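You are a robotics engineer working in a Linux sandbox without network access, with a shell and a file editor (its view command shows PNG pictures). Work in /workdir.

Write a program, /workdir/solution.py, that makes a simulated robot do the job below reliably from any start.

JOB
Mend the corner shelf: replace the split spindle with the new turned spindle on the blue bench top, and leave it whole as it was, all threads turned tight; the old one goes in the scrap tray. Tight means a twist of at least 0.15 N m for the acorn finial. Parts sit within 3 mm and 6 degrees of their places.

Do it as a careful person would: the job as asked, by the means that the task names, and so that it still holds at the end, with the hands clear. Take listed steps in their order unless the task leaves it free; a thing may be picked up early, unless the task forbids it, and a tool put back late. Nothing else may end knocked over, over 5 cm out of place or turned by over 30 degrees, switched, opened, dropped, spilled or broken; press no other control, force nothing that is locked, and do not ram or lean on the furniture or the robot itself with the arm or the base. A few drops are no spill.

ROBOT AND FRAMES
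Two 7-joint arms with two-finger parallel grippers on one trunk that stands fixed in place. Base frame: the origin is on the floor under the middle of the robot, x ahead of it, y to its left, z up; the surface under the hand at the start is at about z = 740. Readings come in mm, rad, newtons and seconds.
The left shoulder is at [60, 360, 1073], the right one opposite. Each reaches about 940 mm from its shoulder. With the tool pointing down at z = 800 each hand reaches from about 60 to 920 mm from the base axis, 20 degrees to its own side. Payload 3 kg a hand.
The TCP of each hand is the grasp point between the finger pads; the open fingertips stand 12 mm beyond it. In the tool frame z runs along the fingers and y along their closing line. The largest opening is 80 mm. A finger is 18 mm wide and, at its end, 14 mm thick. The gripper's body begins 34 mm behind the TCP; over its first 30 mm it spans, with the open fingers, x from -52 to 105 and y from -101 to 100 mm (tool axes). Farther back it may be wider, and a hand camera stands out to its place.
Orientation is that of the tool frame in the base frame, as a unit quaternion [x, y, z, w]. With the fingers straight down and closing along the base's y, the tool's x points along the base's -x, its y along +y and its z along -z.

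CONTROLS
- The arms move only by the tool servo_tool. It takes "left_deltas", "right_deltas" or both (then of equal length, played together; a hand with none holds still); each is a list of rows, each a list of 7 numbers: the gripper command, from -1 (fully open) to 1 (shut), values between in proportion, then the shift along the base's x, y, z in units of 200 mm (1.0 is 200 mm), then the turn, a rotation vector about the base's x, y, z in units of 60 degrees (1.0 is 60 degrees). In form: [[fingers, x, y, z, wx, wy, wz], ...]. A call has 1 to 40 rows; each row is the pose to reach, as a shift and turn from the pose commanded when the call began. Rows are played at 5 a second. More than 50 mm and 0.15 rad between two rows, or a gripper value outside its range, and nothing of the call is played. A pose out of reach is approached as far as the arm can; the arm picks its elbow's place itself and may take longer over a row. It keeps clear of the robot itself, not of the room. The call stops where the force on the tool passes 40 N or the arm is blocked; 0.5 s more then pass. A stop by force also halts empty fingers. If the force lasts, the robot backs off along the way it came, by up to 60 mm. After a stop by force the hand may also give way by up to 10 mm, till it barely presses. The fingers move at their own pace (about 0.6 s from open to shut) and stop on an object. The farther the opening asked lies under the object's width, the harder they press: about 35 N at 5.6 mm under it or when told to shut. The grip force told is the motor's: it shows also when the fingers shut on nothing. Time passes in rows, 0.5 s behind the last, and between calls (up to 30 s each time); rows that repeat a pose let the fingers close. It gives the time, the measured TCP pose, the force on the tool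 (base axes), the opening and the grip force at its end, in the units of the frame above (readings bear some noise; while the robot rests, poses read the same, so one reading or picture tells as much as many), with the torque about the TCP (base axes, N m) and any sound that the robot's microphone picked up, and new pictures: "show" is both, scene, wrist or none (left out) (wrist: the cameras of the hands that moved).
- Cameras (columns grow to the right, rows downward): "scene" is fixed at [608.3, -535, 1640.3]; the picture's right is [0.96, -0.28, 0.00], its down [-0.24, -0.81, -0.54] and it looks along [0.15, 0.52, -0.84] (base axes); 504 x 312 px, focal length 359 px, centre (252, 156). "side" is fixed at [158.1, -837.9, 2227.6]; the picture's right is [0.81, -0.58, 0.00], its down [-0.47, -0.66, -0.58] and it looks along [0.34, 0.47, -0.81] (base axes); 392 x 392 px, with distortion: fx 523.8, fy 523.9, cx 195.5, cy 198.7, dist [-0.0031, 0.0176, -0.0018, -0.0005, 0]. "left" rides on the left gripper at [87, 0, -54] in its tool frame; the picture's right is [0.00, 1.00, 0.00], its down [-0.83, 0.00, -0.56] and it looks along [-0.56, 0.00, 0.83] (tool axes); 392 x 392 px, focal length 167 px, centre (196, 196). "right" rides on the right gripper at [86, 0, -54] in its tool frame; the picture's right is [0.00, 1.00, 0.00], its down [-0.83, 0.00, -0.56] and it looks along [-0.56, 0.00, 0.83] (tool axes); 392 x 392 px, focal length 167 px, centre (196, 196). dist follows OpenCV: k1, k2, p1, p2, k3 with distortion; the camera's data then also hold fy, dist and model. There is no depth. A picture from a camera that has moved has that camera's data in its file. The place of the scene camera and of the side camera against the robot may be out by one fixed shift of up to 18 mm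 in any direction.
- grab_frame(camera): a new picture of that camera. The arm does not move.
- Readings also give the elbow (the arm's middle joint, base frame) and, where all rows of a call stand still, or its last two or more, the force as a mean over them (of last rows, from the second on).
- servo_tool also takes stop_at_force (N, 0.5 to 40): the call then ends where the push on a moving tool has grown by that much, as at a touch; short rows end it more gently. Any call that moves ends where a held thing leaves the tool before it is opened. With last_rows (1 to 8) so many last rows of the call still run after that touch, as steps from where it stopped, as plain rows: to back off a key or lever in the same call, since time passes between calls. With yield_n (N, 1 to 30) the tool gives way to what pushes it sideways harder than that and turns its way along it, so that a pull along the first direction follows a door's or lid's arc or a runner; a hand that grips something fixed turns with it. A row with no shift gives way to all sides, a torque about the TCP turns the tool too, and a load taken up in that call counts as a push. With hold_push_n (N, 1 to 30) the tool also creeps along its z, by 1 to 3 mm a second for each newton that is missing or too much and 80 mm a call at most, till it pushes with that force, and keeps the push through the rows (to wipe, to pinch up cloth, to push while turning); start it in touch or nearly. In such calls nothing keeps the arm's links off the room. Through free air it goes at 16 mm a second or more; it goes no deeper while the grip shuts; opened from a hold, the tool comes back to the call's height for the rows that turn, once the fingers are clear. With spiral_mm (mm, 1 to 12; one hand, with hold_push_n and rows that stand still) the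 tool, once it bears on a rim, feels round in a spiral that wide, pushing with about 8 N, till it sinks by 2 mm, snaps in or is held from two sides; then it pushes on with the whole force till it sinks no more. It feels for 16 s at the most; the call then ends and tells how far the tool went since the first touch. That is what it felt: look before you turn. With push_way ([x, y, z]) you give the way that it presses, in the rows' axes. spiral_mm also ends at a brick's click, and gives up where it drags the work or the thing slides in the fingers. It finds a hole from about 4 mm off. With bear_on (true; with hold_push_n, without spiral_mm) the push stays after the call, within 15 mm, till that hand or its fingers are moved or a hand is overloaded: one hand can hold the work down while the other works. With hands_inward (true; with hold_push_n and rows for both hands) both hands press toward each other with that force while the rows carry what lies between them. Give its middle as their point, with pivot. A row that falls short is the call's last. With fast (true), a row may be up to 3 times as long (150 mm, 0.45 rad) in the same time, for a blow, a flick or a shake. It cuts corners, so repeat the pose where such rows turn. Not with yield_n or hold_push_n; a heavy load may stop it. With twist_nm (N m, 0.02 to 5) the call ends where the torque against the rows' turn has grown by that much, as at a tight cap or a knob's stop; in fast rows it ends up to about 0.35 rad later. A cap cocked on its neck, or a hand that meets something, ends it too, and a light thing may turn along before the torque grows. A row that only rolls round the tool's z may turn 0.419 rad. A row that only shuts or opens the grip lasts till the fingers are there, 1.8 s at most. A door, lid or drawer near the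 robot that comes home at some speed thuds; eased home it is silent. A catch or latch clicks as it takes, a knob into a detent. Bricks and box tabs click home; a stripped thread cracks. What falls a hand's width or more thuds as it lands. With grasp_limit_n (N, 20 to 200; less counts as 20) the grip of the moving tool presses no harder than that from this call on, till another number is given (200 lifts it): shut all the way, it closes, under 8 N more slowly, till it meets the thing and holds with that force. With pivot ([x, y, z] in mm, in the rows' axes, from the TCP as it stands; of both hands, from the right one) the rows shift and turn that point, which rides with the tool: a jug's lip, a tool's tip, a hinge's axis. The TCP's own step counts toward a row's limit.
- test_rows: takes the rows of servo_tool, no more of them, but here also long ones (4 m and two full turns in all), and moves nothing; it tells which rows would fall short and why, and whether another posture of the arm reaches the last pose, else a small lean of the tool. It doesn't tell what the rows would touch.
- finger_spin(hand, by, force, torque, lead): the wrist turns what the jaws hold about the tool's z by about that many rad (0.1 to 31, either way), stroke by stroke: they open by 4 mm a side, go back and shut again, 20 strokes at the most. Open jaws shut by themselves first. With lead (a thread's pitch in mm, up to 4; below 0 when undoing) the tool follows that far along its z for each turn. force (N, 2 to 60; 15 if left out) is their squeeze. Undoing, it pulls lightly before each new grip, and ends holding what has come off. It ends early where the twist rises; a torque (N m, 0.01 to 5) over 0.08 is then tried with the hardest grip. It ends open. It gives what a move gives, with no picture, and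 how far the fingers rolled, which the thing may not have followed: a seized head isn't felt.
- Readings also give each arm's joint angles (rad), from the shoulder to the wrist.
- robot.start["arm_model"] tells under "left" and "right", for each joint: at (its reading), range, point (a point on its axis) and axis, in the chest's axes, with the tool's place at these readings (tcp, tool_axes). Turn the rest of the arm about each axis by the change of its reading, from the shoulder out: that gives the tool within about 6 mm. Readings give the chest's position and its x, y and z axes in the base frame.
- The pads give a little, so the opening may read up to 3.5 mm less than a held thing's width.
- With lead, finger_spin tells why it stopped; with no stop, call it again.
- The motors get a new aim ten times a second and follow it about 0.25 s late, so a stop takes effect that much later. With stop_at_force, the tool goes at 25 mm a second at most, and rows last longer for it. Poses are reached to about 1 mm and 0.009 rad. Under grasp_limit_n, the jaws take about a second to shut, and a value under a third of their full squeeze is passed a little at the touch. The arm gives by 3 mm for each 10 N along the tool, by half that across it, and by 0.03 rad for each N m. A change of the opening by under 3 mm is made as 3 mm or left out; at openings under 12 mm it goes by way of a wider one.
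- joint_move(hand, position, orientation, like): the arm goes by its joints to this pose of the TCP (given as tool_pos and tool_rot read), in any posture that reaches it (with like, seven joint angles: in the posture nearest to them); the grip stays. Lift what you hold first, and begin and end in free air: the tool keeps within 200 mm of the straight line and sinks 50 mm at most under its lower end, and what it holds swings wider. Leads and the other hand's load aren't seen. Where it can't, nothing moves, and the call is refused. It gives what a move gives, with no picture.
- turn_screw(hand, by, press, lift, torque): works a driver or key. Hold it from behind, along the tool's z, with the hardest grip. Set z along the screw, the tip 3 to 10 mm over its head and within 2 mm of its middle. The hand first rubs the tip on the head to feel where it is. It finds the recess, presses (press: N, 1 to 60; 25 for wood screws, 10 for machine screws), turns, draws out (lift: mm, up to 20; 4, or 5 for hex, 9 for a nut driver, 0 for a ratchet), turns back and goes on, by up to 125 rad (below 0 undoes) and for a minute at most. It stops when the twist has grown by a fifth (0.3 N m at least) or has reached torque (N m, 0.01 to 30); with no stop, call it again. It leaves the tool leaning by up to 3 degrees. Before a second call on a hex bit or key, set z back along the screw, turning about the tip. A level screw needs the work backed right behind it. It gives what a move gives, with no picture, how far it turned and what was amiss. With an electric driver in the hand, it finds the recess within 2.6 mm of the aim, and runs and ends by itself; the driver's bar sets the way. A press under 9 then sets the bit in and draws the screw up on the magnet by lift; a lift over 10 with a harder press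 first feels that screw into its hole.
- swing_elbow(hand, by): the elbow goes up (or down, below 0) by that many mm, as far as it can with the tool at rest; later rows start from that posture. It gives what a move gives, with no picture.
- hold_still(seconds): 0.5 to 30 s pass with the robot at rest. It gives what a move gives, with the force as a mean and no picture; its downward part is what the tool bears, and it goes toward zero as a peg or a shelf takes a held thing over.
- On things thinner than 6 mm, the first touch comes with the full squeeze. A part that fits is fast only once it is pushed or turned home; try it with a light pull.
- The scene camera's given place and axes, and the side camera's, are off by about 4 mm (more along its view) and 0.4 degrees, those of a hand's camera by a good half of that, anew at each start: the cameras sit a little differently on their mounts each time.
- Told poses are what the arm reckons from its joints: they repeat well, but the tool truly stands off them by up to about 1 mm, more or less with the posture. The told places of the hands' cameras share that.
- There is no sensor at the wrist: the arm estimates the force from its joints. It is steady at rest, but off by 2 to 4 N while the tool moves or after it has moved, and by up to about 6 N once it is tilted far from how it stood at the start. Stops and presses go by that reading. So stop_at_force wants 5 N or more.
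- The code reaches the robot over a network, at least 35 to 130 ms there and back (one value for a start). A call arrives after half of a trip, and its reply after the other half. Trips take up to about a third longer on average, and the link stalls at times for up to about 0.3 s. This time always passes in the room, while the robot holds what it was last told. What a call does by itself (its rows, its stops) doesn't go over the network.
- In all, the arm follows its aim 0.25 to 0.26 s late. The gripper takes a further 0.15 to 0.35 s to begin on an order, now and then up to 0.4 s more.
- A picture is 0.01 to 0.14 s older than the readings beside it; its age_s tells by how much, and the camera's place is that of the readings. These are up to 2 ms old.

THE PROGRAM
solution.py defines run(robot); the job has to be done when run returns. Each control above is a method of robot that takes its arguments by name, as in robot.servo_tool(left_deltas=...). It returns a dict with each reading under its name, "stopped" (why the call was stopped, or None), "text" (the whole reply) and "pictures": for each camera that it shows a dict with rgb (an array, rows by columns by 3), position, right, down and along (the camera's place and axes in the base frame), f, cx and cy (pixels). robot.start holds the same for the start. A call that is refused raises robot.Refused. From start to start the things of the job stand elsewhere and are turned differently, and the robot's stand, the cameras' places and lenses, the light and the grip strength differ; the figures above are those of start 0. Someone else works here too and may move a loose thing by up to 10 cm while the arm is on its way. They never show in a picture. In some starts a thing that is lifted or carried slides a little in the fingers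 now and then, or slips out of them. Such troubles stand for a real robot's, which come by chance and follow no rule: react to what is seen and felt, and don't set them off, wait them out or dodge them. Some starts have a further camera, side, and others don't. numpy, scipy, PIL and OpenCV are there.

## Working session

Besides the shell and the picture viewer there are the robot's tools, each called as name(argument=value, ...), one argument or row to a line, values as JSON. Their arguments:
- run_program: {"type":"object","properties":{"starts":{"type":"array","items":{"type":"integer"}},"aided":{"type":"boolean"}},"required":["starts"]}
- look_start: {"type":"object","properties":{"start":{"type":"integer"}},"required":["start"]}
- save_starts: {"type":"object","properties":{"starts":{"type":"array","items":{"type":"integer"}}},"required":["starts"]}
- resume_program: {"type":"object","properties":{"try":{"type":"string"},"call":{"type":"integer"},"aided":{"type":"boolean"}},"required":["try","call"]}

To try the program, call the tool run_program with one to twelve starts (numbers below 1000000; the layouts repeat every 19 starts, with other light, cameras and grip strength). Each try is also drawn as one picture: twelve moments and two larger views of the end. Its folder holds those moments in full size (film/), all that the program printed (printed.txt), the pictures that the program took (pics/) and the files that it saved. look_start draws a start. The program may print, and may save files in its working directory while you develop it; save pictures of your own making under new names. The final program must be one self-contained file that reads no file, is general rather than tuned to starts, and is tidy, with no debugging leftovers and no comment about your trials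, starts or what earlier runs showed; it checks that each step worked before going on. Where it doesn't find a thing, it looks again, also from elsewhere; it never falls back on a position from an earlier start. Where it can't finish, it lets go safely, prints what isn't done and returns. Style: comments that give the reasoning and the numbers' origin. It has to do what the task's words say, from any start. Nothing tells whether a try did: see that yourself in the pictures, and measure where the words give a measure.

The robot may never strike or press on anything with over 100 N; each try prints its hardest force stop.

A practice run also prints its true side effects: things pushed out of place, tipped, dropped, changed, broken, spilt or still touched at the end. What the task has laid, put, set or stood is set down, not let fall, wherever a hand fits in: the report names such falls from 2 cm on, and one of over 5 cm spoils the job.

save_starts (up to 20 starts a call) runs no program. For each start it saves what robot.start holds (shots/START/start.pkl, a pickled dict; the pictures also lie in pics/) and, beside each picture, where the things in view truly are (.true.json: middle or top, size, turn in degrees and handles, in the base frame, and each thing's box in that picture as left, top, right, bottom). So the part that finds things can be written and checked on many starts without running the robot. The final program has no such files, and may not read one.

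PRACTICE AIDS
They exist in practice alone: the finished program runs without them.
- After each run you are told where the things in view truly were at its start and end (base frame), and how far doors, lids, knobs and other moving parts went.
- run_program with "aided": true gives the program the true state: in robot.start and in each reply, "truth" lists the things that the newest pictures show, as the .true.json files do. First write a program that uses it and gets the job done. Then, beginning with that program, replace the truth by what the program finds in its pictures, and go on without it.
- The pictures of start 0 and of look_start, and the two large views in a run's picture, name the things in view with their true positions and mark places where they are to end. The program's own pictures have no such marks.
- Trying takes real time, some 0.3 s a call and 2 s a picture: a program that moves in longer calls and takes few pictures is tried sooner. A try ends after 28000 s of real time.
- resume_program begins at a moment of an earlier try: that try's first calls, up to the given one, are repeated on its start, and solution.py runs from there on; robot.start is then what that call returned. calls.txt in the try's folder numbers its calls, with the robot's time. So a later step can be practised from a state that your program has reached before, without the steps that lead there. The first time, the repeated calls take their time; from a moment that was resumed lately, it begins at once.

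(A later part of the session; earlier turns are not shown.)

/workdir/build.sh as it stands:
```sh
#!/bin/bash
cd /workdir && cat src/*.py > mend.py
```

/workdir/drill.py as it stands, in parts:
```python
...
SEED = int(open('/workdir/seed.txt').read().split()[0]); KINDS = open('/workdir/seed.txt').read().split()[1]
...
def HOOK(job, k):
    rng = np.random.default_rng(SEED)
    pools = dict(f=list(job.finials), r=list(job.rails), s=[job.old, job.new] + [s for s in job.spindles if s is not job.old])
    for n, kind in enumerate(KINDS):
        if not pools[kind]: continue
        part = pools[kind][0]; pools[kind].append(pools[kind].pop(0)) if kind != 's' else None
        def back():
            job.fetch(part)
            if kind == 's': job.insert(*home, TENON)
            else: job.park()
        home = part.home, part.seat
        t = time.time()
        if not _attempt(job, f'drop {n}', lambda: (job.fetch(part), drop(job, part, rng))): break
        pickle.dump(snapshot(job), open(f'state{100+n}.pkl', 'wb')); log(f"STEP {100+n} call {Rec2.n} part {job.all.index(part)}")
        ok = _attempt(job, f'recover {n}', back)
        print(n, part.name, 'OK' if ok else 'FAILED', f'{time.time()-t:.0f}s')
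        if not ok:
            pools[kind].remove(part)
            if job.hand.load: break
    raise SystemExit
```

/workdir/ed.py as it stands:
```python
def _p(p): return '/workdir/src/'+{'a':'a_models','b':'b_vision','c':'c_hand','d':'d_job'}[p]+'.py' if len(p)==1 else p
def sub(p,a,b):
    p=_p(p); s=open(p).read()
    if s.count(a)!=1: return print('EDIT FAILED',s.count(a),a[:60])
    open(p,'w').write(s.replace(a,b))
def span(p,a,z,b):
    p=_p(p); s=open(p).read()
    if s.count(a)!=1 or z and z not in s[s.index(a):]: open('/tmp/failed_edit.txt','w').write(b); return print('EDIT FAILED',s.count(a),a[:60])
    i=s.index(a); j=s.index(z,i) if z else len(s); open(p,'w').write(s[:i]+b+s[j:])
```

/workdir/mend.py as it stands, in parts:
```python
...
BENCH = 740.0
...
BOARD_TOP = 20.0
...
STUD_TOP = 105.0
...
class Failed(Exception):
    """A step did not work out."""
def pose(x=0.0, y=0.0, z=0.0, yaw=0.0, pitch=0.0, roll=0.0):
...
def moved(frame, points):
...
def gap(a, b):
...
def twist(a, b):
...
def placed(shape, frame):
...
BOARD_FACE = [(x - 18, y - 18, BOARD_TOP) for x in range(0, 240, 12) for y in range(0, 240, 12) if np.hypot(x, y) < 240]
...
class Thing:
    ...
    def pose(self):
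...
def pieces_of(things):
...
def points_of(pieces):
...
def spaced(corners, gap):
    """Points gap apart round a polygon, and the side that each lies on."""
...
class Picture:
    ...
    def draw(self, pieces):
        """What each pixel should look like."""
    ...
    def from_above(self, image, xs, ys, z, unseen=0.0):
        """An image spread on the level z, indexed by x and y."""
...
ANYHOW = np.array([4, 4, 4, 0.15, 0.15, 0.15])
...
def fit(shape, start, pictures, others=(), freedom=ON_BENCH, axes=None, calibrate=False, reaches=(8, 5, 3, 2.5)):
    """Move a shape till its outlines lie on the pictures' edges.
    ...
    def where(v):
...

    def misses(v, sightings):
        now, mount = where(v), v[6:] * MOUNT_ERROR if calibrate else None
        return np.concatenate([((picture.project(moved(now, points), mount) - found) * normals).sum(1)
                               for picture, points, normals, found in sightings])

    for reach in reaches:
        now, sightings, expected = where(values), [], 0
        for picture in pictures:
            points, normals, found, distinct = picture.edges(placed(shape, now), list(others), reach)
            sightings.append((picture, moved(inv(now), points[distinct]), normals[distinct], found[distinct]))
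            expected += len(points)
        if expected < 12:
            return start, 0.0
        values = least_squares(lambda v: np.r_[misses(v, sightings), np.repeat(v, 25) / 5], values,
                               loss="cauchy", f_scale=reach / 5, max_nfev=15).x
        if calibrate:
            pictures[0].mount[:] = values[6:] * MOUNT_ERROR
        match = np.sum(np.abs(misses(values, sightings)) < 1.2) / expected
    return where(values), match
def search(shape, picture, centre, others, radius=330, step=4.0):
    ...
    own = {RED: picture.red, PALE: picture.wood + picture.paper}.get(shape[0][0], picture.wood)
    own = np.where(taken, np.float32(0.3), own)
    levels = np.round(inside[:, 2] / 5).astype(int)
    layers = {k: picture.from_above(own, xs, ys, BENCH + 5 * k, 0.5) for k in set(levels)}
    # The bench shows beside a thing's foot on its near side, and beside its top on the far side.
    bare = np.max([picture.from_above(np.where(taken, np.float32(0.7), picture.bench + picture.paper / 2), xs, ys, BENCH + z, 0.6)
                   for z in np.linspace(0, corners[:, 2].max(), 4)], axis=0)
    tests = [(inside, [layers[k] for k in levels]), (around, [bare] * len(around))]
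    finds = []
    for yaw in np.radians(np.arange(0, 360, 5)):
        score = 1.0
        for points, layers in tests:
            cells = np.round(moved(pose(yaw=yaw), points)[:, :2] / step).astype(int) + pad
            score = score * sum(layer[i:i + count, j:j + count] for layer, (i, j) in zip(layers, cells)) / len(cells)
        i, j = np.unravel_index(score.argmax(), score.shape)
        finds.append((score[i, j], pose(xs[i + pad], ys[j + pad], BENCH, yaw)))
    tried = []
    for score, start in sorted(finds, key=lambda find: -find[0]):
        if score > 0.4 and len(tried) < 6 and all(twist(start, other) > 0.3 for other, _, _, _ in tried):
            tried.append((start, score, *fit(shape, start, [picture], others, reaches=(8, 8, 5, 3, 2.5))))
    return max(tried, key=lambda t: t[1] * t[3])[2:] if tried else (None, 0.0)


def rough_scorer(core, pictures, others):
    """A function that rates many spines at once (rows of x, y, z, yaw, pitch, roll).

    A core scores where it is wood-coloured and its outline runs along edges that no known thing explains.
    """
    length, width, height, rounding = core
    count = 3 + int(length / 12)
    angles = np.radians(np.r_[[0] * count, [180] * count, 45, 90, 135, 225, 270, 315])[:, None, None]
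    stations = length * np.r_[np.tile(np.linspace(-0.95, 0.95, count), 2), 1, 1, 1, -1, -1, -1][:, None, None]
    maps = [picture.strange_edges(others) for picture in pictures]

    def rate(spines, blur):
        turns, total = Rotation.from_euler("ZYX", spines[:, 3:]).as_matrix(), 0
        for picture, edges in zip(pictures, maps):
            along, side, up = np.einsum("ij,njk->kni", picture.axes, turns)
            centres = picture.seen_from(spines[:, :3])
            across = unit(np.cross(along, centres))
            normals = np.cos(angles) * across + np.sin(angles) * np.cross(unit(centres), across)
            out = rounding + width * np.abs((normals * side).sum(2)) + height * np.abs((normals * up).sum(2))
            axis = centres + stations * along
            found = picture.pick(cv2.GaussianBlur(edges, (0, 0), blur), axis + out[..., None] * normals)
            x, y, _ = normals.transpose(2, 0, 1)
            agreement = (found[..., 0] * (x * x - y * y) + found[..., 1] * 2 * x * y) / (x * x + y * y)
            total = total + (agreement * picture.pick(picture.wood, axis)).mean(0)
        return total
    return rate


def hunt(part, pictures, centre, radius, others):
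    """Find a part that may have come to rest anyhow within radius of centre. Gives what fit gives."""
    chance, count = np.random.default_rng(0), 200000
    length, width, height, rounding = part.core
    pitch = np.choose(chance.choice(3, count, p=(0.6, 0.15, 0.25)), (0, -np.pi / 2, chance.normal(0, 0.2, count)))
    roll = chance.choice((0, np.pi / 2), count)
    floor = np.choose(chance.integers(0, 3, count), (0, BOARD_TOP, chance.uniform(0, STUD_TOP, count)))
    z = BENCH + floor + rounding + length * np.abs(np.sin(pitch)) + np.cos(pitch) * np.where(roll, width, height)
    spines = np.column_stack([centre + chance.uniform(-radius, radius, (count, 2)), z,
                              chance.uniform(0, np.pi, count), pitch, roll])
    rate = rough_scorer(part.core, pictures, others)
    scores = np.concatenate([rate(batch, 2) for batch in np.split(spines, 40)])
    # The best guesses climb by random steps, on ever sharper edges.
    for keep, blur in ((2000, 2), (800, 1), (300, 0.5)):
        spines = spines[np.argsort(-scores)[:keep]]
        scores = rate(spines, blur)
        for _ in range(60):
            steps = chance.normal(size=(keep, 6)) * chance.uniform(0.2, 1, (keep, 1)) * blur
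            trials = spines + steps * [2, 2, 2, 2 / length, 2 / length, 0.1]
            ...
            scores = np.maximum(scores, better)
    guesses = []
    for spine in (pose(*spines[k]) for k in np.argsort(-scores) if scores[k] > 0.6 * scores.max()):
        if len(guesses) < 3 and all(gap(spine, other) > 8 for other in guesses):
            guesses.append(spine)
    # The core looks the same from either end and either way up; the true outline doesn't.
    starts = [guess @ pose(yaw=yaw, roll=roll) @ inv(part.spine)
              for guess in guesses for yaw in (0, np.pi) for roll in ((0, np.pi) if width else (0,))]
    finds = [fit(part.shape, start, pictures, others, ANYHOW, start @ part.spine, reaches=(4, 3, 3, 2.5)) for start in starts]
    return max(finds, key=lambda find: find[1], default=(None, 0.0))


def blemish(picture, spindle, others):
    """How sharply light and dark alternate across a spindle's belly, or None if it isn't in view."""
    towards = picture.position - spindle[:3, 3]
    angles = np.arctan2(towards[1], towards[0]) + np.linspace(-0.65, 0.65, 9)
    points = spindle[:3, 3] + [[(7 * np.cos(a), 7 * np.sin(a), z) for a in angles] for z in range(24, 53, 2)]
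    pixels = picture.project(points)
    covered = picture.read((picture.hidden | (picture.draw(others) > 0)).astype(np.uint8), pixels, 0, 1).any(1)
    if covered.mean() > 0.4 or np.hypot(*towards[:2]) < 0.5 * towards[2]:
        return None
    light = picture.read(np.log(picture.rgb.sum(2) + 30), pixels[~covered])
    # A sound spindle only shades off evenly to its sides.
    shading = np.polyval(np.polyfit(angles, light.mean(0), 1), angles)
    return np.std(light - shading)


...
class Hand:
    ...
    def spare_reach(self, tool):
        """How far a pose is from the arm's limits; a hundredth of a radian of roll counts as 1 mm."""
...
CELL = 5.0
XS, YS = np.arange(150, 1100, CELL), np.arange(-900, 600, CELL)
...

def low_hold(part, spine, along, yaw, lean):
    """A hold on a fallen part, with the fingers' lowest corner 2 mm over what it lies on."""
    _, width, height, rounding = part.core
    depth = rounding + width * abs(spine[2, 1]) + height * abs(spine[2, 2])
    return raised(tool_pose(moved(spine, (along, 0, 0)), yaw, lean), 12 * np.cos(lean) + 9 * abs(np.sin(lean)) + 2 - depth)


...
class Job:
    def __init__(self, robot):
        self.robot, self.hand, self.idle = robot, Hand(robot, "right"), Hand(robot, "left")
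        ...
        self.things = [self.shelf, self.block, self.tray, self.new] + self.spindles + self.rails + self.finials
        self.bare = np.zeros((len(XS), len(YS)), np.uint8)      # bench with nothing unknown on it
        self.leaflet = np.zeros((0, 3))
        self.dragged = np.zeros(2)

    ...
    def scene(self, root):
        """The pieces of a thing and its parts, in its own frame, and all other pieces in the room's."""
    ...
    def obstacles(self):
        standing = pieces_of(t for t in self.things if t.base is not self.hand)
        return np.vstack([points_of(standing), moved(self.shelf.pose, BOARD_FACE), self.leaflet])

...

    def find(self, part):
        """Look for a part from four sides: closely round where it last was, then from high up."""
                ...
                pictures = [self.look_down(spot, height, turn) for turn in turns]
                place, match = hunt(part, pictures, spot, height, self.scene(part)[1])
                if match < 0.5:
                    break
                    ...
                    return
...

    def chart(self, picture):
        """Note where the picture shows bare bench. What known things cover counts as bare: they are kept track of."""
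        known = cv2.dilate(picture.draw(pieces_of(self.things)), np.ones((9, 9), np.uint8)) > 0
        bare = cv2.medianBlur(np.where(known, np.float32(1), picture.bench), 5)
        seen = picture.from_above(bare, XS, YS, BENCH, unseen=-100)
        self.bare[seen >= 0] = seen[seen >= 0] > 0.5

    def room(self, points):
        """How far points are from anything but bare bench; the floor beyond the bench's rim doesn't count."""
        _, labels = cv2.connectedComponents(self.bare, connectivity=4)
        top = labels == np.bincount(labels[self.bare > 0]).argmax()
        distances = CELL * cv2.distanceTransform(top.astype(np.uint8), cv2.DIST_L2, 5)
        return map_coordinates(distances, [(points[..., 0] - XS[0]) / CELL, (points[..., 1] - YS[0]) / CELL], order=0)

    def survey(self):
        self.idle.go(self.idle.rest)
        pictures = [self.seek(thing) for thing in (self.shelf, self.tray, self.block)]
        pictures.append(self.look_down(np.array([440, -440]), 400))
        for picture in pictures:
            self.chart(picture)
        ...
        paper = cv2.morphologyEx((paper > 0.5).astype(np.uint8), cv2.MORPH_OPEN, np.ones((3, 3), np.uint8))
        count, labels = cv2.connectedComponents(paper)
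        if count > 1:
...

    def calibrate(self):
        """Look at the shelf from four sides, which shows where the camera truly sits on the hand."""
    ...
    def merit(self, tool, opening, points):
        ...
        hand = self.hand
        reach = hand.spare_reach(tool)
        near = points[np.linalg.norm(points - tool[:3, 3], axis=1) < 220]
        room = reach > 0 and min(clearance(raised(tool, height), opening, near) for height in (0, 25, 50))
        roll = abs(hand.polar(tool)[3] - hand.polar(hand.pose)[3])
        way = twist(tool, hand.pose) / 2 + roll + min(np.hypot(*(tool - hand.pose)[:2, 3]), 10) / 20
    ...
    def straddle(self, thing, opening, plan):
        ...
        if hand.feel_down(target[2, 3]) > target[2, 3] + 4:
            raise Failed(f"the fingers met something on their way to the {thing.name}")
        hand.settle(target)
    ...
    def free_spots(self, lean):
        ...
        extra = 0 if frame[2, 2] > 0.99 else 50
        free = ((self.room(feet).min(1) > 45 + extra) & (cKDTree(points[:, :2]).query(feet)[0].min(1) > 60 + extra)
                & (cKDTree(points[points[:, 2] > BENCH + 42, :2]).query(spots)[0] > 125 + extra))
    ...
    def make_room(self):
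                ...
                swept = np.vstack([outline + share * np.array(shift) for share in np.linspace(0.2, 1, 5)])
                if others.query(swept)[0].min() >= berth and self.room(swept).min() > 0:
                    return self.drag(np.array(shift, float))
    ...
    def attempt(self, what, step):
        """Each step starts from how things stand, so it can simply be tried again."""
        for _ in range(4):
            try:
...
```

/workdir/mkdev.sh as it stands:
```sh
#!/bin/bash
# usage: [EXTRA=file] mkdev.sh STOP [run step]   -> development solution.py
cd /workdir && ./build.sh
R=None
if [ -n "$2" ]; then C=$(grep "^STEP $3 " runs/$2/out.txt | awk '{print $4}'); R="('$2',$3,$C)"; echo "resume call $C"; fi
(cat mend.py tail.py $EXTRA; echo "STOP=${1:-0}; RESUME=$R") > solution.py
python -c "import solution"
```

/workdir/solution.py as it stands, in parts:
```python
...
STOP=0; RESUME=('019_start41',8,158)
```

```bash
cd /workdir && cat > seg.sh <<'EOF'
#!/bin/bash
# seg.sh run from to  : log lines between call numbers
awk -v a=$2 -v b=$3 '/^   \.[0-9]/{n=substr($1,2)+0} n>=a&&n<=b' runs/$1/out.txt | sed "s/stopped in row \([0-9]*\) (right hand): the force on the tool/STOP \1/; s/changed by as much.*/touch/; s/'grasp_limit_n'/g/; s/'stop_at_force'/saf/; s/array//; s/  */ /g; s/(the readings.*//" | cut -c1-${4:-190}
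EOF
chmod +x seg.sh; ./seg.sh 023_start41 617 640; echo; ./seg.sh 023_start41 650 775 | grep -v "s r [1-4] .* $"
```

```text
 .618 1169s r 22 [327.6, 27.7, 871.6] q3 0.34 q7 -0.246 F [0.3, -1.3, 1.0] w 80.0 0.0 
 .619 1171s r 9 [316.4, 34.1, 865.6] q3 0.379 q7 -0.515 F [-0.2, -1.8, -0.1] w 80.0 0.0 
 fit@462 spindle 1.0 [353.2 2.85 747.76 139.65] err (([ 0.23, -0.57, -0.71]), 'tilt', 90.7, 90) 
 .621 1173s r 4 [316.6, 34.2, 805.2] q3 0.34 q7 -0.407 F [-0.8, -2.1, 0.3] w 80.0 0.1 
 fit@464 spindle 0.98 [352.77 2.82 747.76 139.63] err (([-0.19, -0.58, -0.71]), 'tilt', 90.7, 90) 
 .623 1174s r 1 [316.7, 34.2, 805.3] q3 0.34 q7 -0.407 F [-0.8, -2.0, 0.3] w 37.5 0.1 {g: 200} 
 .624 1176s r 10 [316.5, 33.9, 781.8] q3 0.325 q7 -0.368 F [-1.6, 0.0, 1.0] w 37.5 0.0 {saf: 6} STOP 7 touch
 .625 1177s r 5 [316.2, 34.2, 781.8] q3 0.325 q7 -0.368 F [-3.0, -0.1, 2.7] w 37.5 0.0 {saf: 6} STOP 2 touch
PRINT Trying to recover 4: the fingers met something on their way to the split spindle
 .626 1179s r 5 [316.7, 33.8, 865.0] q3 0.38 q7 -0.51 F [0.2, -1.2, 1.0] w 37.5 0.1 
 fit@469 spindle 1.0 [353.18 2.93 747.76 139.67] err (([ 0.2 , -0.5 , -0.71]), 'tilt', 90.7, 90) 
 .628 1180s r 4 [316.6, 34.0, 804.7] q3 0.346 q7 -0.407 F [-1.1, -2.7, -0.6] w 37.5 0.1 
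 fit@471 spindle 0.99 [353. 2.94 747.76 139.59] err (([ 0.05, -0.45, -0.71]), 'tilt', 90.7, 90) 
 .630 1181s r 1 [316.7, 34.0, 804.9] q3 0.346 q7 -0.407 F [-1.3, -2.6, -0.6] w 37.5 0.1 {g: 200} 
 .631 1183s r 10 [316.2, 34.2, 781.6] q3 0.33 q7 -0.368 F [-1.5, -2.7, 0.8] w 37.5 0.0 {saf: 6} STOP 7 touch
 .632 1184s r 5 [316.0, 34.4, 781.7] q3 0.33 q7 -0.37 F [-2.8, -1.9, 1.2] w 37.5 0.0 {saf: 6} STOP 2 touch
PRINT Trying to recover 4: the fingers met something on their way to the split spindle
 .633 1186s r 5 [316.3, 34.0, 865.0] q3 0.386 q7 -0.511 F [0.3, -1.6, -0.3] w 37.5 0.1 
 fit@476 spindle 1.0 [353.1 2.71 747.76 139.59] err (([ 0.16, -0.68, -0.71]), 'tilt', 90.7, 90) 
 .635 1187s r 4 [316.4, 34.2, 805.3] q3 0.349 q7 -0.407 F [0.7, -0.8, 1.5] w 37.5 0.1 
 fit@478 spindle 0.99 [352.84 2.76 747.76 139.65] err (([-0.14, -0.66, -0.71]), 'tilt', 90.7, 90) 
 .637 1188s r 1 [316.5, 34.1, 805.5] q3 0.349 q7 -0.407 F [0.6, -1.0, 1.6] w 37.5 0.1 {g: 200} 
 .638 1190s r 10 [315.8, 34.0, 781.5] q3 0.333 q7 -0.368 F [-0.3, -0.8, 1.2] w 37.5 0.1 {saf: 6} STOP 7 touch
 .639 1191s r 5 [315.7, 34.4, 781.5] q3 0.333 q7 -0.368 F [-1.2, -0.1, 1.8] w 37.5 0.1 {saf: 6} STOP 2 touch
PRINT Trying to recover 4: the fingers met something on their way to the split spindle
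 .640 1192s r 5 [316.3, 33.6, 865.6] q3 0.389 q7 -0.515 F [-0.8, -1.9, 0.3] w 37.5 0.1 
 fit@483 spindle 1.0 [353.15 2.82 747.76 139.56] err (([ 0.22, -0.55, -0.71]), 'tilt', 90.7, 90) 

 fit@493 rail 0.99 [ 478.06 -294.92 740.13 -120.37] err (([ 0.06, -0.65, 0.13]), 'tilt', 0.1, 0) 
 .653 1208s r 10 [475.5, -299.5, 756.2] q3 0.01 q7 -0.869 F [2.0, 0.4, -0.5] w 45.5 0.1 {saf: 6} 
 inhand@501 upper gallery rail [-4.2 -0.2 7.1] tilt 0
 fit@501 held rail 0.96 [-6.29 0.38 15.58] err (([-0.58, 0.23, 0.46]), 'tilt', 0.7, 0) 
 .661 1217s r 5 [474.8, -300.0, 859.9] q3 0.028 q7 -0.888 F [-1.0, -1.7, 0.1] w 0.0 21.1 heard: thud | stopped in row 4 (right hand): the held thing left the tool; the commanded pose is now 
PRINT Trying to drop 5: the upper rail slipped out of the fingers
 .664 1224s r 18 [501.2, -292.6, 890.4] q3 0.087 q7 -3.138 F [-0.5, -2.5, -1.4] w 80.0 0.1 
 .666 1227s r 13 [480.1, -321.3, 889.8] q3 0.054 q7 -1.639 F [0.6, -0.4, 0.6] w 80.0 0.0 
 .668 1230s r 13 [452.3, -300.1, 890.1] q3 0.152 q7 -0.021 F [0.0, -0.3, 0.9] w 80.0 0.0 
 .670 1233s r 13 [472.4, -271.7, 889.9] q3 0.255 q7 1.62 F [-1.2, 0.1, 1.7] w 80.0 0.0 
 hunt@507 upper rail 0.76 [ 494. -301.06 751.89 28.75] err (([ 0.65, -0.44, -0.14]), 'tilt', 90.2, 90) 8s
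 .672 1244s r 7 [448.6, -392.7, 868.2] q3 0.03 q7 0.909 F [-1.9, -1.8, 1.5] w 80.0 0.0 
 fit@515 rail 0.96 [ 494.71 -301.07 751.89 28.85] err (([ 1.37, -0.45, -0.14]), 'tilt', 90.2, 90) 
 fit@517 rail 0.91 [ 494.58 -301.1 751.89 28.88] err (([ 1.24, -0.47, -0.14]), 'tilt', 90.2, 90) 
 .677 1252s r 10 [449.4, -393.2, 756.8] q3 0.105 q7 0.529 F [-0.9, -1.9, 0.6] w 46.0 0.1 {saf: 6} 
 inhand@522 upper gallery rail [92.1 0.1 44.2] tilt 90
 fit@522 held rail 1.0 [94.35 -8.39 43.41] err (([ 0.4 , -0.36, 1.56]), 'tilt', 89.9, 90) 
 .682 1259s r 5 [449.8, -393.1, 874.3] q3 0.019 q7 0.925 F [-0.7, -4.3, 1.0] w 18.0 27.0 
 inhand@526 upper gallery rail [92.3 -0.3 43.9] tilt 90
 fit@526 held rail 1.0 [94.61 -8.18 44.04] err (([1.15, 0.15, 0.72]), 'tilt', 90.0, 90) 
 .685 1262s r 7 [475.1, -500.4, 769.3] q3 -0.047 q7 0.538 F [-0.5, -0.9, 0.4] w 18.0 26.7 
 .686 1264s r 7 [475.6, -499.8, 757.1] q3 -0.033 q7 0.51 F [-1.7, -1.5, 1.3] w 18.0 26.7 {saf: 6} 
 .688 1267s r 6 [474.4, -499.9, 868.3] q3 -0.115 q7 0.721 F [-0.5, -1.6, 2.1] w 46.0 0.0 
 .689 1272s r 22 [481.7, -353.1, 865.6] q3 0.168 q7 -0.386 F [-0.7, -1.6, 0.4] w 46.0 0.0 
 .690 1274s r 6 [475.5, -320.4, 865.5] q3 0.22 q7 -0.496 F [0.8, -1.9, -0.3] w 46.0 0.0 
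 fit@533 rail 1.0 [ 466.04 -396.34 753.46 21.81] err (([ 0.06, -1.27, 1.4 ]), 'tilt', 90.3, 90) 
 fit@535 rail 0.98 [ 465.93 -396.79 753.46 21.76] err (([-0.06, -1.72, 1.4 ]), 'tilt', 90.3, 90) 
 .695 1279s r 10 [474.0, -321.5, 759.2] q3 0.192 q7 -0.29 F [0.7, -0.5, 0.8] w 46.0 0.0 {saf: 6} 
 inhand@543 upper gallery rail [47. 0.1 59.7] tilt 90
 fit@543 held rail 1.0 [46.91 8.95 58.47] err (([ 0.18, -1.01, 0.72]), 'tilt', 90.4, 90) 
 .703 1288s r 5 [474.3, -321.9, 875.8] q3 0.248 q7 -0.525 F [0.4, 0.7, 0.1] w 18.0 27.1 
 .704 1290s r 7 [474.8, -450.0, 1046.6] q3 0.096 q7 -1.016 F [0.5, -0.8, -1.5] w 18.0 27.1 
 .705 1294s r 17 [475.8, -449.7, 1046.3] q3 -0.599 q7 -1.854 F [-4.0, -1.9, 1.6] w 18.0 27.0 
 inhand@548 upper gallery rail [47.7 0.1 59.7] tilt 90
 fit@548 held rail 1.0 [46.35 8.85 59.3 ] err (([ 0.55, 0.46, -0.81]), 'tilt', 90.0, 90) 
 .707 1296s r 7 [474.9, -450.2, 941.1] q3 -0.737 q7 -2.246 F [-0.2, -2.9, -0.1] w 18.0 26.9 
 .708 1298s r 7 [474.7, -450.0, 928.1] q3 -0.745 q7 -2.299 F [-0.8, -2.4, 1.1] w 18.0 27.7 {saf: 6} 
 .710 1301s r 5 [474.6, -450.6, 1010.6] q3 -0.656 q7 -1.983 F [-0.6, -1.5, -1.1] w 46.0 0.0 
 .711 1304s r 13 [485.0, -448.3, 1010.3] q3 -0.639 q7 -3.046 F [1.2, 0.1, -0.5] w 46.0 0.1 
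 fit@554 rail 0.84 [ 469.56 -443.23 854.52 -22.82] err (([-0.15, -1.72, 0.51]), 'tilt', 90.1, 90) 
 fit@556 rail 0.84 [ 467.46 -443.53 854.52 -18.18] err (([-1.99, -1.33, 0.51]), 'tilt', 90.1, 90) 
 fit@558 rail 0.74 [ 467.79 -443.39 854.52 -18.65] err (([-1.69, -1.27, 0.51]), 'tilt', 90.1, 90) 
 .718 1310s r 10 [483.7, -448.9, 929.1] q3 -0.597 q7 -3.225 F [0.7, -0.9, -0.5] w 46.0 0.0 {saf: 6} 
 inhand@566 upper gallery rail [46.7 -0. 62.7] tilt 90
 fit@566 held rail 0.97 [39.97 0.44 67.82] err (([ 0.4 , -0.61, -1.1 ]), 'tilt', 89.7, 90) 
 .726 1319s r 5 [483.0, -448.6, 1048.7] q3 -0.595 q7 -3.145 F [-1.1, -0.4, -1.7] w 24.0 26.9 
 .727 1324s r 18 [483.8, -448.6, 1048.8] q3 0.028 q7 -1.288 F [-0.6, -0.4, 0.1] w 24.0 27.5 
 .728 1326s r 7 [475.0, -300.2, 873.9] q3 0.302 q7 -0.59 F [-0.8, -2.8, -2.0] w 24.0 26.9 
 inhand@571 upper gallery rail [46.4 -0.5 62.5] tilt 1
 fit@571 held rail 0.99 [39.91 -0.06 67.79] err (([ 0.35, -1.42, 0.66]), 'tilt', 0.0, 1) 
 .730 1328s r 7 [474.5, -299.6, 769.3] q3 0.251 q7 -0.304 F [0.3, -0.9, -0.2] w 24.0 26.8 
 .731 1330s r 7 [475.5, -299.5, 758.4] q3 0.246 q7 -0.281 F [1.2, -0.3, 0.0] w 24.0 27.2 {saf: 6} STOP 7 touch
 .733 1333s r 6 [474.9, -299.7, 865.2] q3 0.29 q7 -0.565 F [0.7, -1.6, 0.5] w 46.0 0.2 
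 .734 1335s r 8 [517.0, -372.0, 868.5] q3 0.26 q7 -2.087 F [0.6, -0.7, 0.6] w 46.0 0.1 
 fit@577 rail 1.0 [ 513.48 -366.35 740.39 -60.03] err (([ 0.5 , -1.1 , 0.38]), 'tilt', 0.2, 0) 
 fit@579 rail 0.99 [ 513.2 -366.32 740.39 -60.05] err (([ 0.22, -1.07, 0.38]), 'tilt', 0.2, 0) 
 .739 1340s r 10 [516.7, -371.2, 756.7] q3 0.129 q7 -1.932 F [-0.5, 1.5, -0.2] w 46.0 0.0 {saf: 6} 
 inhand@587 upper gallery rail [-4.4 -0.6 7.8] tilt 0
 fit@587 held rail 0.97 [-5.32 0.29 16.25] err (([-0.2 , -1.35, 0.56]), 'tilt', 0.4, 0) 
 .747 1349s r 5 [515.8, -370.8, 874.1] q3 0.288 q7 -2.077 F [-1.2, -2.9, 0.0] w 24.0 26.3 
 .748 1352s r 11 [363.7, -47.9, 873.9] q3 0.628 q7 -1.232 F [-0.7, -2.0, -1.0] w 24.0 27.3 
FORCED DROP upper rail [392.7 23.1 873.6] -0.2
 .750 1356s r 10 [392.4, 23.2, 873.5] q3 0.59 q7 -1.049 F [-0.9, -1.0, 0.2] w 32.0 0.0 heard: thud
STEP 105 call 751 part 11
 .753 1362s r 16 [407.2, 45.3, 889.9] q3 0.909 q7 -2.8 F [-1.9, -1.9, -1.1] w 80.0 0.0 
 .755 1365s r 13 [409.4, 10.0, 889.9] q3 0.681 q7 -1.436 F [0.7, -1.9, -0.3] w 80.0 0.0 
 .757 1369s r 13 [373.7, 6.0, 890.4] q3 0.52 q7 0.093 F [1.0, -0.1, 0.1] w 80.0 0.1 
 .759 1372s r 13 [371.4, 42.8, 889.9] q3 0.353 q7 1.705 F [-1.3, -3.2, 0.1] w 80.0 0.0 
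 hunt@596 upper rail 0.91 [335.23 -3.35 757.63 124.42] err (([ 0.38, -0. , -0.37]), 'tilt', 179.9, 180) 9s
 .761 1386s r 22 [309.3, 56.1, 870.7] q3 0.59 q7 -0.108 F [0.9, -0.5, 0.0] w 80.0 0.1 
 .762 1388s r 7 [293.1, 58.5, 864.4] q3 0.634 q7 -0.337 F [0.7, -0.3, 0.4] w 80.0 0.0 
 fit@605 rail 0.96 [335.29 -3.54 757.63 124.44] err (([ 0.44, -0.19, -0.37]), 'tilt', 179.9, 180) 
 fit@607 rail 0.97 [334.82 -3.71 757.63 124.51] err (([-0.03, -0.36, -0.37]), 'tilt', 179.9, 180) 
 .767 1393s r 10 [292.6, 58.7, 777.8] q3 0.546 q7 -0.237 F [-1.5, 0.3, 2.0] w 46.0 0.1 {saf: 6} STOP 8 touch
 .768 1394s r 5 [292.0, 59.0, 775.6] q3 0.545 q7 -0.227 F [-1.7, -0.1, 0.4] w 46.0 0.1 {saf: 6} STOP 3 passed its limit at 40 N 
 .769 1395s r 4 [292.0, 60.6, 775.8] q3 0.543 q7 -0.227 F [-0.7, -0.5, 2.8] w 46.0 0.2 {saf: 6} STOP 2 touch
PRINT Trying to recover 5: the fingers met something on their way to the upper rail
 .770 1397s r 5 [292.6, 59.1, 865.3] q3 0.614 q7 -0.34 F [0.0, -0.2, -0.7] w 46.0 0.2 
 fit@613 rail 0.97 [335.3 -3.48 757.63 124.53] err (([ 0.45, -0.13, -0.37]), 'tilt', 179.9, 180) 
 fit@615 rail 0.95 [335.02 -3.56 757.63 124.5 ] err (([ 0.17, -0.21, -0.37]), 'tilt', 179.9, 180) 
 .775 1401s r 10 [292.2, 59.0, 776.0] q3 0.532 q7 -0.241 F [0.4, 0.0, 2.0] w 46.0 0.1 {saf: 6} STOP 8 touch
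```

```bash
cd /workdir && python - <<'EOF'
from ed import *
span('d','    def chart(self, picture):','    def survey(','''    def chart(self, picture):
        """Note where the picture shows bare bench, and so where its rim, 35 mm high, runs.

        What known things cover counts as bare till it is seen: they are kept track of.
        """
        known = cv2.dilate(picture.draw(pieces_of(self.things)), np.ones((9, 9), np.uint8))
        covered = picture.from_above(known, XS, YS, BENCH) > 0
        bench = picture.from_above(cv2.medianBlur(picture.bench, 5), XS, YS, BENCH, unseen=-100)
        self.bare[covered & (self.bare < 0)] = 1
        self.bare = np.where(covered | (bench < 0), self.bare, bench > 0.5)
        top = largest_patch(self.bare > 0)      # the floor beyond the rim has the same colour
        self.distances = CELL * cv2.distanceTransform(top, cv2.DIST_L2, 5)
        self.rim = np.array([(x, y, BENCH + z) for x, y in outline_of(top, 10) for z in (15, 35)])

    def room(self, points):
        """How far points are from anything but bare bench."""
        return map_coordinates(self.distances, [(points[..., 0] - XS[0]) / CELL, (points[..., 1] - YS[0]) / CELL], order=0)

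''')
span('d','        count, labels = cv2.connectedComponents(paper)','    def calibrate(','''        if paper.any():
            self.leaflet = np.array([(x + 0.36 * z, y, BENCH + z)
                                     for x, y in outline_of(largest_patch(paper), 15) for z in range(0, 280, 20)])

''')
sub('d','''def low_hold(''','''def largest_patch(cells):
    _, labels = cv2.connectedComponents(cells.astype(np.uint8), connectivity=4)
    return (labels == np.bincount(labels[cells > 0], minlength=1).argmax()).astype(np.uint8)


def outline_of(cells, gap):
    return spaced(cv2.convexHull(np.argwhere(cells))[:, 0] * CELL + [XS[0], YS[0]], gap)[0]


def low_hold(''')
sub('d','''        self.bare = np.zeros((len(XS), len(YS)), np.uint8)      # bench with nothing unknown on it
        self.leaflet = np.zeros((0, 3))
''','''        self.bare = np.full((len(XS), len(YS)), -1)     # 1 for bare bench, 0 for anything else, -1 where unseen
        self.distances = np.zeros(self.bare.shape)
        self.leaflet = self.rim = np.zeros((0, 3))
        self.blocked = []                               # poses that the hand couldn't get down to
''')
sub('d','moved(self.shelf.pose, BOARD_FACE), self.leaflet])','moved(self.shelf.pose, BOARD_FACE), self.leaflet, self.rim])')
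sub('d','''                place, match = hunt(part, pictures, spot, height, self.scene(part)[1])
''','''                for picture in pictures:
                    self.chart(picture)
                place, match = hunt(part, pictures, spot, height, self.scene(part)[1], self.ground())
''')
sub('d','''    def find(self, part):''','''    def ground(self):
        """A function that gives the height under which no points can lie: the bench's, the board's or, past the rim, any."""
        heights = np.full(self.bare.shape, 1e4)
        for points, height in ((self.rim, BENCH), (moved(self.shelf.pose, BOARD_FACE), BENCH + BOARD_TOP)):
            cells = np.round((points[:, 1::-1] - [YS[0], XS[0]]) / CELL).astype(np.int32)
            cv2.fillConvexPoly(heights, cv2.convexHull(cells), height)
        return partial(on_chart, cv2.erode(heights, np.ones((3, 3), np.uint8)))

    def find(self, part):''')
span('d','    def room(self, points):','    def survey(','')
sub('d','self.room(feet)','on_chart(self.room, feet)')
sub('d','self.room(swept)','on_chart(self.room, swept)')
sub('d','self.distances = CELL','self.room = CELL')
sub('d','self.distances = np.zeros(self.bare.shape)','self.room = np.zeros(self.bare.shape)           # how far it is to anything but bare bench')
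sub('d','''def largest_patch(''','''def on_chart(cells, points):
    return map_coordinates(cells, [(points[..., 0] - XS[0]) / CELL, (points[..., 1] - YS[0]) / CELL], order=0, mode="nearest")


def largest_patch(''')
sub('b','def hunt(part, pictures, centre, radius, others):','def hunt(part, pictures, centre, radius, others, ground):')
sub('b','def rough_scorer(core, pictures, others):','def rough_scorer(core, pictures, others, ground):')
sub('b','rough_scorer(part.core, pictures, others)','rough_scorer(part.core, pictures, others, ground)')
sub('b','''        return total
''','''        ends = spines[:, :3] + np.array([-length, 0, length])[:, None, None] * turns[:, :, 0]
        return total * (ends[..., 2] - rounding - height > ground(ends) - 4).all(0)
''')
sub('b','''    floor = np.choose(chance.integers(0, 3, count), (0, BOARD_TOP, chance.uniform(0, STUD_TOP, count)))
    z = BENCH + floor + rounding + length * np.abs(np.sin(pitch)) + np.cos(pitch) * np.where(roll, width, height)
    spines = np.column_stack([centre + chance.uniform(-radius, radius, (count, 2)), z,
                              chance.uniform(0, np.pi, count), pitch, roll])
''','''    spots = centre + chance.uniform(-radius, radius, (count, 2))
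    floor = np.maximum(ground(spots), BENCH + chance.uniform(-STUD_TOP, STUD_TOP, count))
    z = floor + rounding + length * np.abs(np.sin(pitch)) + np.cos(pitch) * np.where(roll, width, height)
    spines = np.column_stack([spots, z, chance.uniform(0, np.pi, count), pitch, roll])
''')
span('b','    finds = [fit(part.shape, start, pictures, others, ANYHOW','def blemish','''    finds = []
    for start in starts + [part.pose, part.home.pose @ part.seat]:
        place, match = fit(part.shape, start, pictures, others, ANYHOW, start @ part.spine, reaches=(4, 3, 3, 2.5))
        points = points_of(placed(part.shape, place))
        finds.append((place, match * (points[:, 2] > ground(points) - 4).all()))
    return max(finds, key=lambda find: find[1])


''')
sub('d','''        reach = hand.spare_reach(tool)
        near''','''        reach = hand.spare_reach(tool)
        if sum(gap(tool, other) < 15 and twist(tool, other) < 0.3 for other in self.blocked) > 1:
            return 0
        near''')
sub('d','''            raise Failed(f"the fingers met something''','''            self.blocked.append(target)
            raise Failed(f"the fingers met something''')
sub('d','''        """Each step starts from how things stand, so it can simply be tried again."""
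        for _ in range(4):''','''        """Each step starts from how things stand, so it can simply be tried again."""
        for _ in range(6):''')
EOF
./build.sh; sed -n 1,45p vd.py
```

```text
from mend import *
import mend
from dev import readlog
from dims import shelf_from
from PIL import Image
np.set_printoptions(precision=2,suppress=True,linewidth=200)
def pics(d,side='right',mount=None):
    "list of (call index, Picture, truth)"
    out=[]; mount=np.zeros(6) if mount is None else mount
    for i,(n,k,v) in enumerate(readlog(d)):
        if side+'_tool_pos' in v: last=v
        if side in (v.get('pictures') or {}):
            T=np.eye(4); T[:3,:3]=Rotation.from_quat(last[side+'_tool_rot']).as_matrix(); T[:3,3]=last[side+'_tool_pos']
            out.append((i,Picture(v['pictures'][side],T,last[side+'_grip_width'],mount),v.get('truth')))
    return out
def true_shelf(T):
    o,a,R=shelf_from(T); return pose(*o,740,a)
def whole(fin=(0,1,2),rails=(0,1),sp=range(6)):
    s=list(mend.BOARD)
    for i in sp: s+=placed(mend.SPINDLE,pose(*SOCKETS[i],12))
    if 0 in rails: s+=placed(mend.LOWER_RAIL,pose(SPAN/2,0,80))
    if 1 in rails: s+=placed(mend.UPPER_RAIL,pose(0,SPAN/2,80,np.pi/2))
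    for i in fin: s+=placed(mend.FINIAL,pose(*POSTS[i],98))
    return s
def diff(A,B):
    c=[65,65,0]; return np.r_[(moved(A,c)-moved(B,c))[:2],np.degrees(wrapped(yaw_of(A)-yaw_of(B)))]
def overlay(p,pieces,others=(),s=3,reach=2.5,crop=None):
    im=cv2.resize(p.rgb.astype(np.uint8),None,fx=s,fy=s,interpolation=cv2.INTER_CUBIC)
    hid=cv2.resize(p.hidden.astype(np.uint8),None,fx=s,fy=s); im[hid>0]=im[hid>0]*0.7+[40,0,40]
    P,N,F,D=p.edges(pieces,list(others),reach)
    for a,b,d in zip(p.project(P),F,D):
        e=np.linalg.norm(a-b); col=(255,0,255) if not d else (0,255,0) if e<0.5 else (255,255,0) if e<1.2 else (255,0,0)
        a=(a+.5)*s; b=a+((b+.5)*s-a)*3
        cv2.line(im,tuple(a.astype(int)),tuple((b if d else a).astype(int)),col,1)
    if crop: im=im[crop[2]*s:crop[3]*s,crop[0]*s:crop[1]*s]
    return im
def sheet(ims,cols,f='pics/m1.png'):
    h=max(i.shape[0] for i in ims);w=max(i.shape[1] for i in ims)
    W=np.zeros((h*((len(ims)+cols-1)//cols),w*cols,3),np.uint8)
    for k,i in enumerate(ims): W[k//cols*h:k//cols*h+i.shape[0],k%cols*w:k%cols*w+i.shape[1]]=i if i.ndim==3 else i[...,None]
    Image.fromarray(W).save(f)
```

```bash
cd /workdir && python - <<'EOF'
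from ed import *
sub('drill.py','''    rng = np.random.default_rng(SEED)
''','''    if k < 8: return
    rng = np.random.default_rng(SEED + int(abs(job.shelf.pose[0, 3])))
''')
EOF
echo "2 rfsrfsrsrfsr" > seed.txt; EXTRA=drill.py ./mkdev.sh 0
```

```text
(no output)
```

run_program(
  starts=[53,51],
  aided=true,
)

```text
start 53: the program ran to its end; ended at 1888 s after 777 calls; force stops 0; side effects: gallery rail2 is still touched; picture: runs/024_start53/film.png
truly, at the start (base frame, mm): galleried corner shelf middle [709.0, -65.0, 793.0], turned 69.0 degrees; turned spindle middle [784.0, -150.0, 790.0], turned 69.0 degrees; turned spindle middle [665.0, -310.0, 789.0], turned -90.0 degrees; turned spindle middle [820.0, -59.0, 790.0], turned 69.0 degrees; turned spindle middle [721.0, -178.0, 790.0], turned 69.0 degrees; turned spindle middle [675.0, -160.0, 790.0], turned 69.0 degrees; turned spindle middle [629.0, -142.0, 790.0], turned 69.0 degrees; lower gallery rail middle [803.0, -103.0, 829.0], turned 69.0 degrees; upper gallery rail middle [673.0, -159.0, 829.0], turned 159.0 degrees; acorn finial middle [766.0, -196.0, 857.0], turned 69.0 degrees; acorn finial middle [838.0, -13.0, 857.0], turned 69.0 degrees; acorn finial middle [583.0, -124.0, 857.0], turned 69.0 degrees; split spindle middle [802.0, -104.0, 790.0], turned 69.0 degrees; scrap tray top [665.0, 280.0, 744.0], turned -90.0 degrees; scrap tray middle [665.0, 280.0, 757.0], turned -90.0 degrees
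truly, at the end (base frame, mm): galleried corner shelf middle [613.0, -101.0, 793.0], turned 67.0 degrees; turned spindle middle [686.0, -188.0, 790.0], turned 67.0 degrees; turned spindle middle [665.0, -310.0, 789.0], turned -90.0 degrees; turned spindle middle [724.0, -97.0, 790.0], turned 68.0 degrees; turned spindle middle [622.0, -214.0, 790.0], turned 67.0 degrees; turned spindle middle [577.0, -195.0, 790.0], turned 67.0 degrees; turned spindle middle [531.0, -176.0, 790.0], turned 67.0 degrees; lower gallery rail middle [693.0, -112.0, 772.0], turned 69.0 degrees; upper gallery rail middle [561.0, -13.0, 749.0], turned -175.0 degrees; acorn finial middle [474.0, 5.0, 759.0], turned 25.0 degrees; acorn finial middle [529.0, -336.0, 759.0], turned -15.0 degrees; acorn finial middle [401.0, -24.0, 759.0], turned 84.0 degrees; split spindle middle [705.0, -143.0, 790.0], turned 98.0 degrees; scrap tray top [665.0, 280.0, 744.0], turned -90.0 degrees; scrap tray middle [665.0, 280.0, 757.0], turned -90.0 degrees
Trying to recover 0: the hand has no room or reach for that
Trying to recover 0: the hand has no room or reach for that
Trying to recover 0: the hand has no room or reach for that
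Trying to recover 0: the hand has no room or reach for that
Trying to recover 0: the hand has no room or reach for that
Trying to recover 0: the hand has no room or reach for that
0 lower rail FAILED 84s
1 first finial OK 150s
2 split spindle OK 111s
Trying to recover 3: the upper rail isn't between the fingers
Trying to recover 3: the upper rail can't be found
Trying to recover 3: the upper rail can't be found
Trying to recover 3: the upper rail can't be found
Trying to recover 3: the upper rail can't be found
Trying to recover 3: the upper rail can't be found
3 upper rail FAILED 1155s
Trying to drop 4: the fingers met something on their way to the corner finial
Trying to drop 4: the fingers met something on their way to the corner finial
Trying to drop 4: the fingers met something on their way to the corner finial
Trying to drop 4: the fingers met something on their way to the corner finial
Trying to drop 4: the fingers met something on their way to the corner finial
Trying to drop 4: the fingers met something on their way to the corner finial

start 51: the program ran to its end; ended at 517 s after 207 calls; force stops 0; side effects: gallery rail1 is still touched; picture: runs/024_start51/film.png
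truly, at the start (base frame, mm): galleried corner shelf middle [510.0, -259.0, 793.0], turned 158.0 degrees; turned spindle middle [596.0, -185.0, 790.0], turned 158.0 degrees; turned spindle middle [615.0, -460.0, 789.0], turned -90.0 degrees; turned spindle middle [505.0, -147.0, 790.0], turned 158.0 degrees; turned spindle middle [623.0, -249.0, 790.0], turned 158.0 degrees; turned spindle middle [604.0, -295.0, 790.0], turned 158.0 degrees; turned spindle middle [586.0, -340.0, 790.0], turned 158.0 degrees; lower gallery rail middle [549.0, -165.0, 829.0], turned 158.0 degrees; upper gallery rail middle [604.0, -297.0, 829.0], turned -112.0 degrees; acorn finial middle [642.0, -204.0, 857.0], turned 158.0 degrees; acorn finial middle [460.0, -129.0, 857.0], turned 158.0 degrees; acorn finial middle [567.0, -386.0, 857.0], turned 158.0 degrees; split spindle middle [551.0, -166.0, 790.0], turned 158.0 degrees; scrap tray top [615.0, 130.0, 744.0], turned -90.0 degrees; scrap tray middle [615.0, 130.0, 757.0], turned -90.0 degrees
truly, at the end (base frame, mm): galleried corner shelf middle [509.0, -259.0, 793.0], turned 158.0 degrees; turned spindle middle [595.0, -185.0, 790.0], turned 158.0 degrees; turned spindle middle [615.0, -460.0, 789.0], turned -90.0 degrees; turned spindle middle [504.0, -148.0, 790.0], turned 158.0 degrees; turned spindle middle [622.0, -249.0, 790.0], turned 157.0 degrees; turned spindle middle [603.0, -295.0, 790.0], turned 157.0 degrees; turned spindle middle [585.0, -340.0, 790.0], turned 157.0 degrees; lower gallery rail middle [529.0, -55.0, 807.0], turned 155.0 degrees; upper gallery rail middle [475.0, 54.0, 749.0], turned -90.0 degrees; acorn finial middle [450.0, -476.0, 759.0], turned 60.0 degrees; acorn finial middle [576.0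, -26.0, 759.0], turned 51.0 degrees; acorn finial middle [656.0, -40.0, 759.0], turned -178.0 degrees; split spindle middle [866.0, 400.0, 748.0], turned -81.0 degrees; scrap tray top [615.0, 130.0, 744.0], turned -90.0 degrees; scrap tray middle [615.0, 130.0, 757.0], turned -90.0 degrees
Trying to find the shelf, the new spindle and the tray: the left hand was stopped on its way to [ 360.  340. 1220.]
Trying to find the shelf, the new spindle and the tray: the left hand was stopped on its way to [ 360.  340. 1220.]
Trying to find the shelf, the new spindle and the tray: the left hand was stopped on its way to [ 360.  340. 1220.]
Trying to recover 0: the hand has no room or reach for that
Trying to recover 0: the hand has no room or reach for that
Trying to recover 0: the hand has no room or reach for that
Trying to recover 0: the hand has no room or reach for that
Trying to recover 0: the hand has no room or reach for that
Trying to recover 0: the hand has no room or reach for that
0 lower rail FAILED 179s
```

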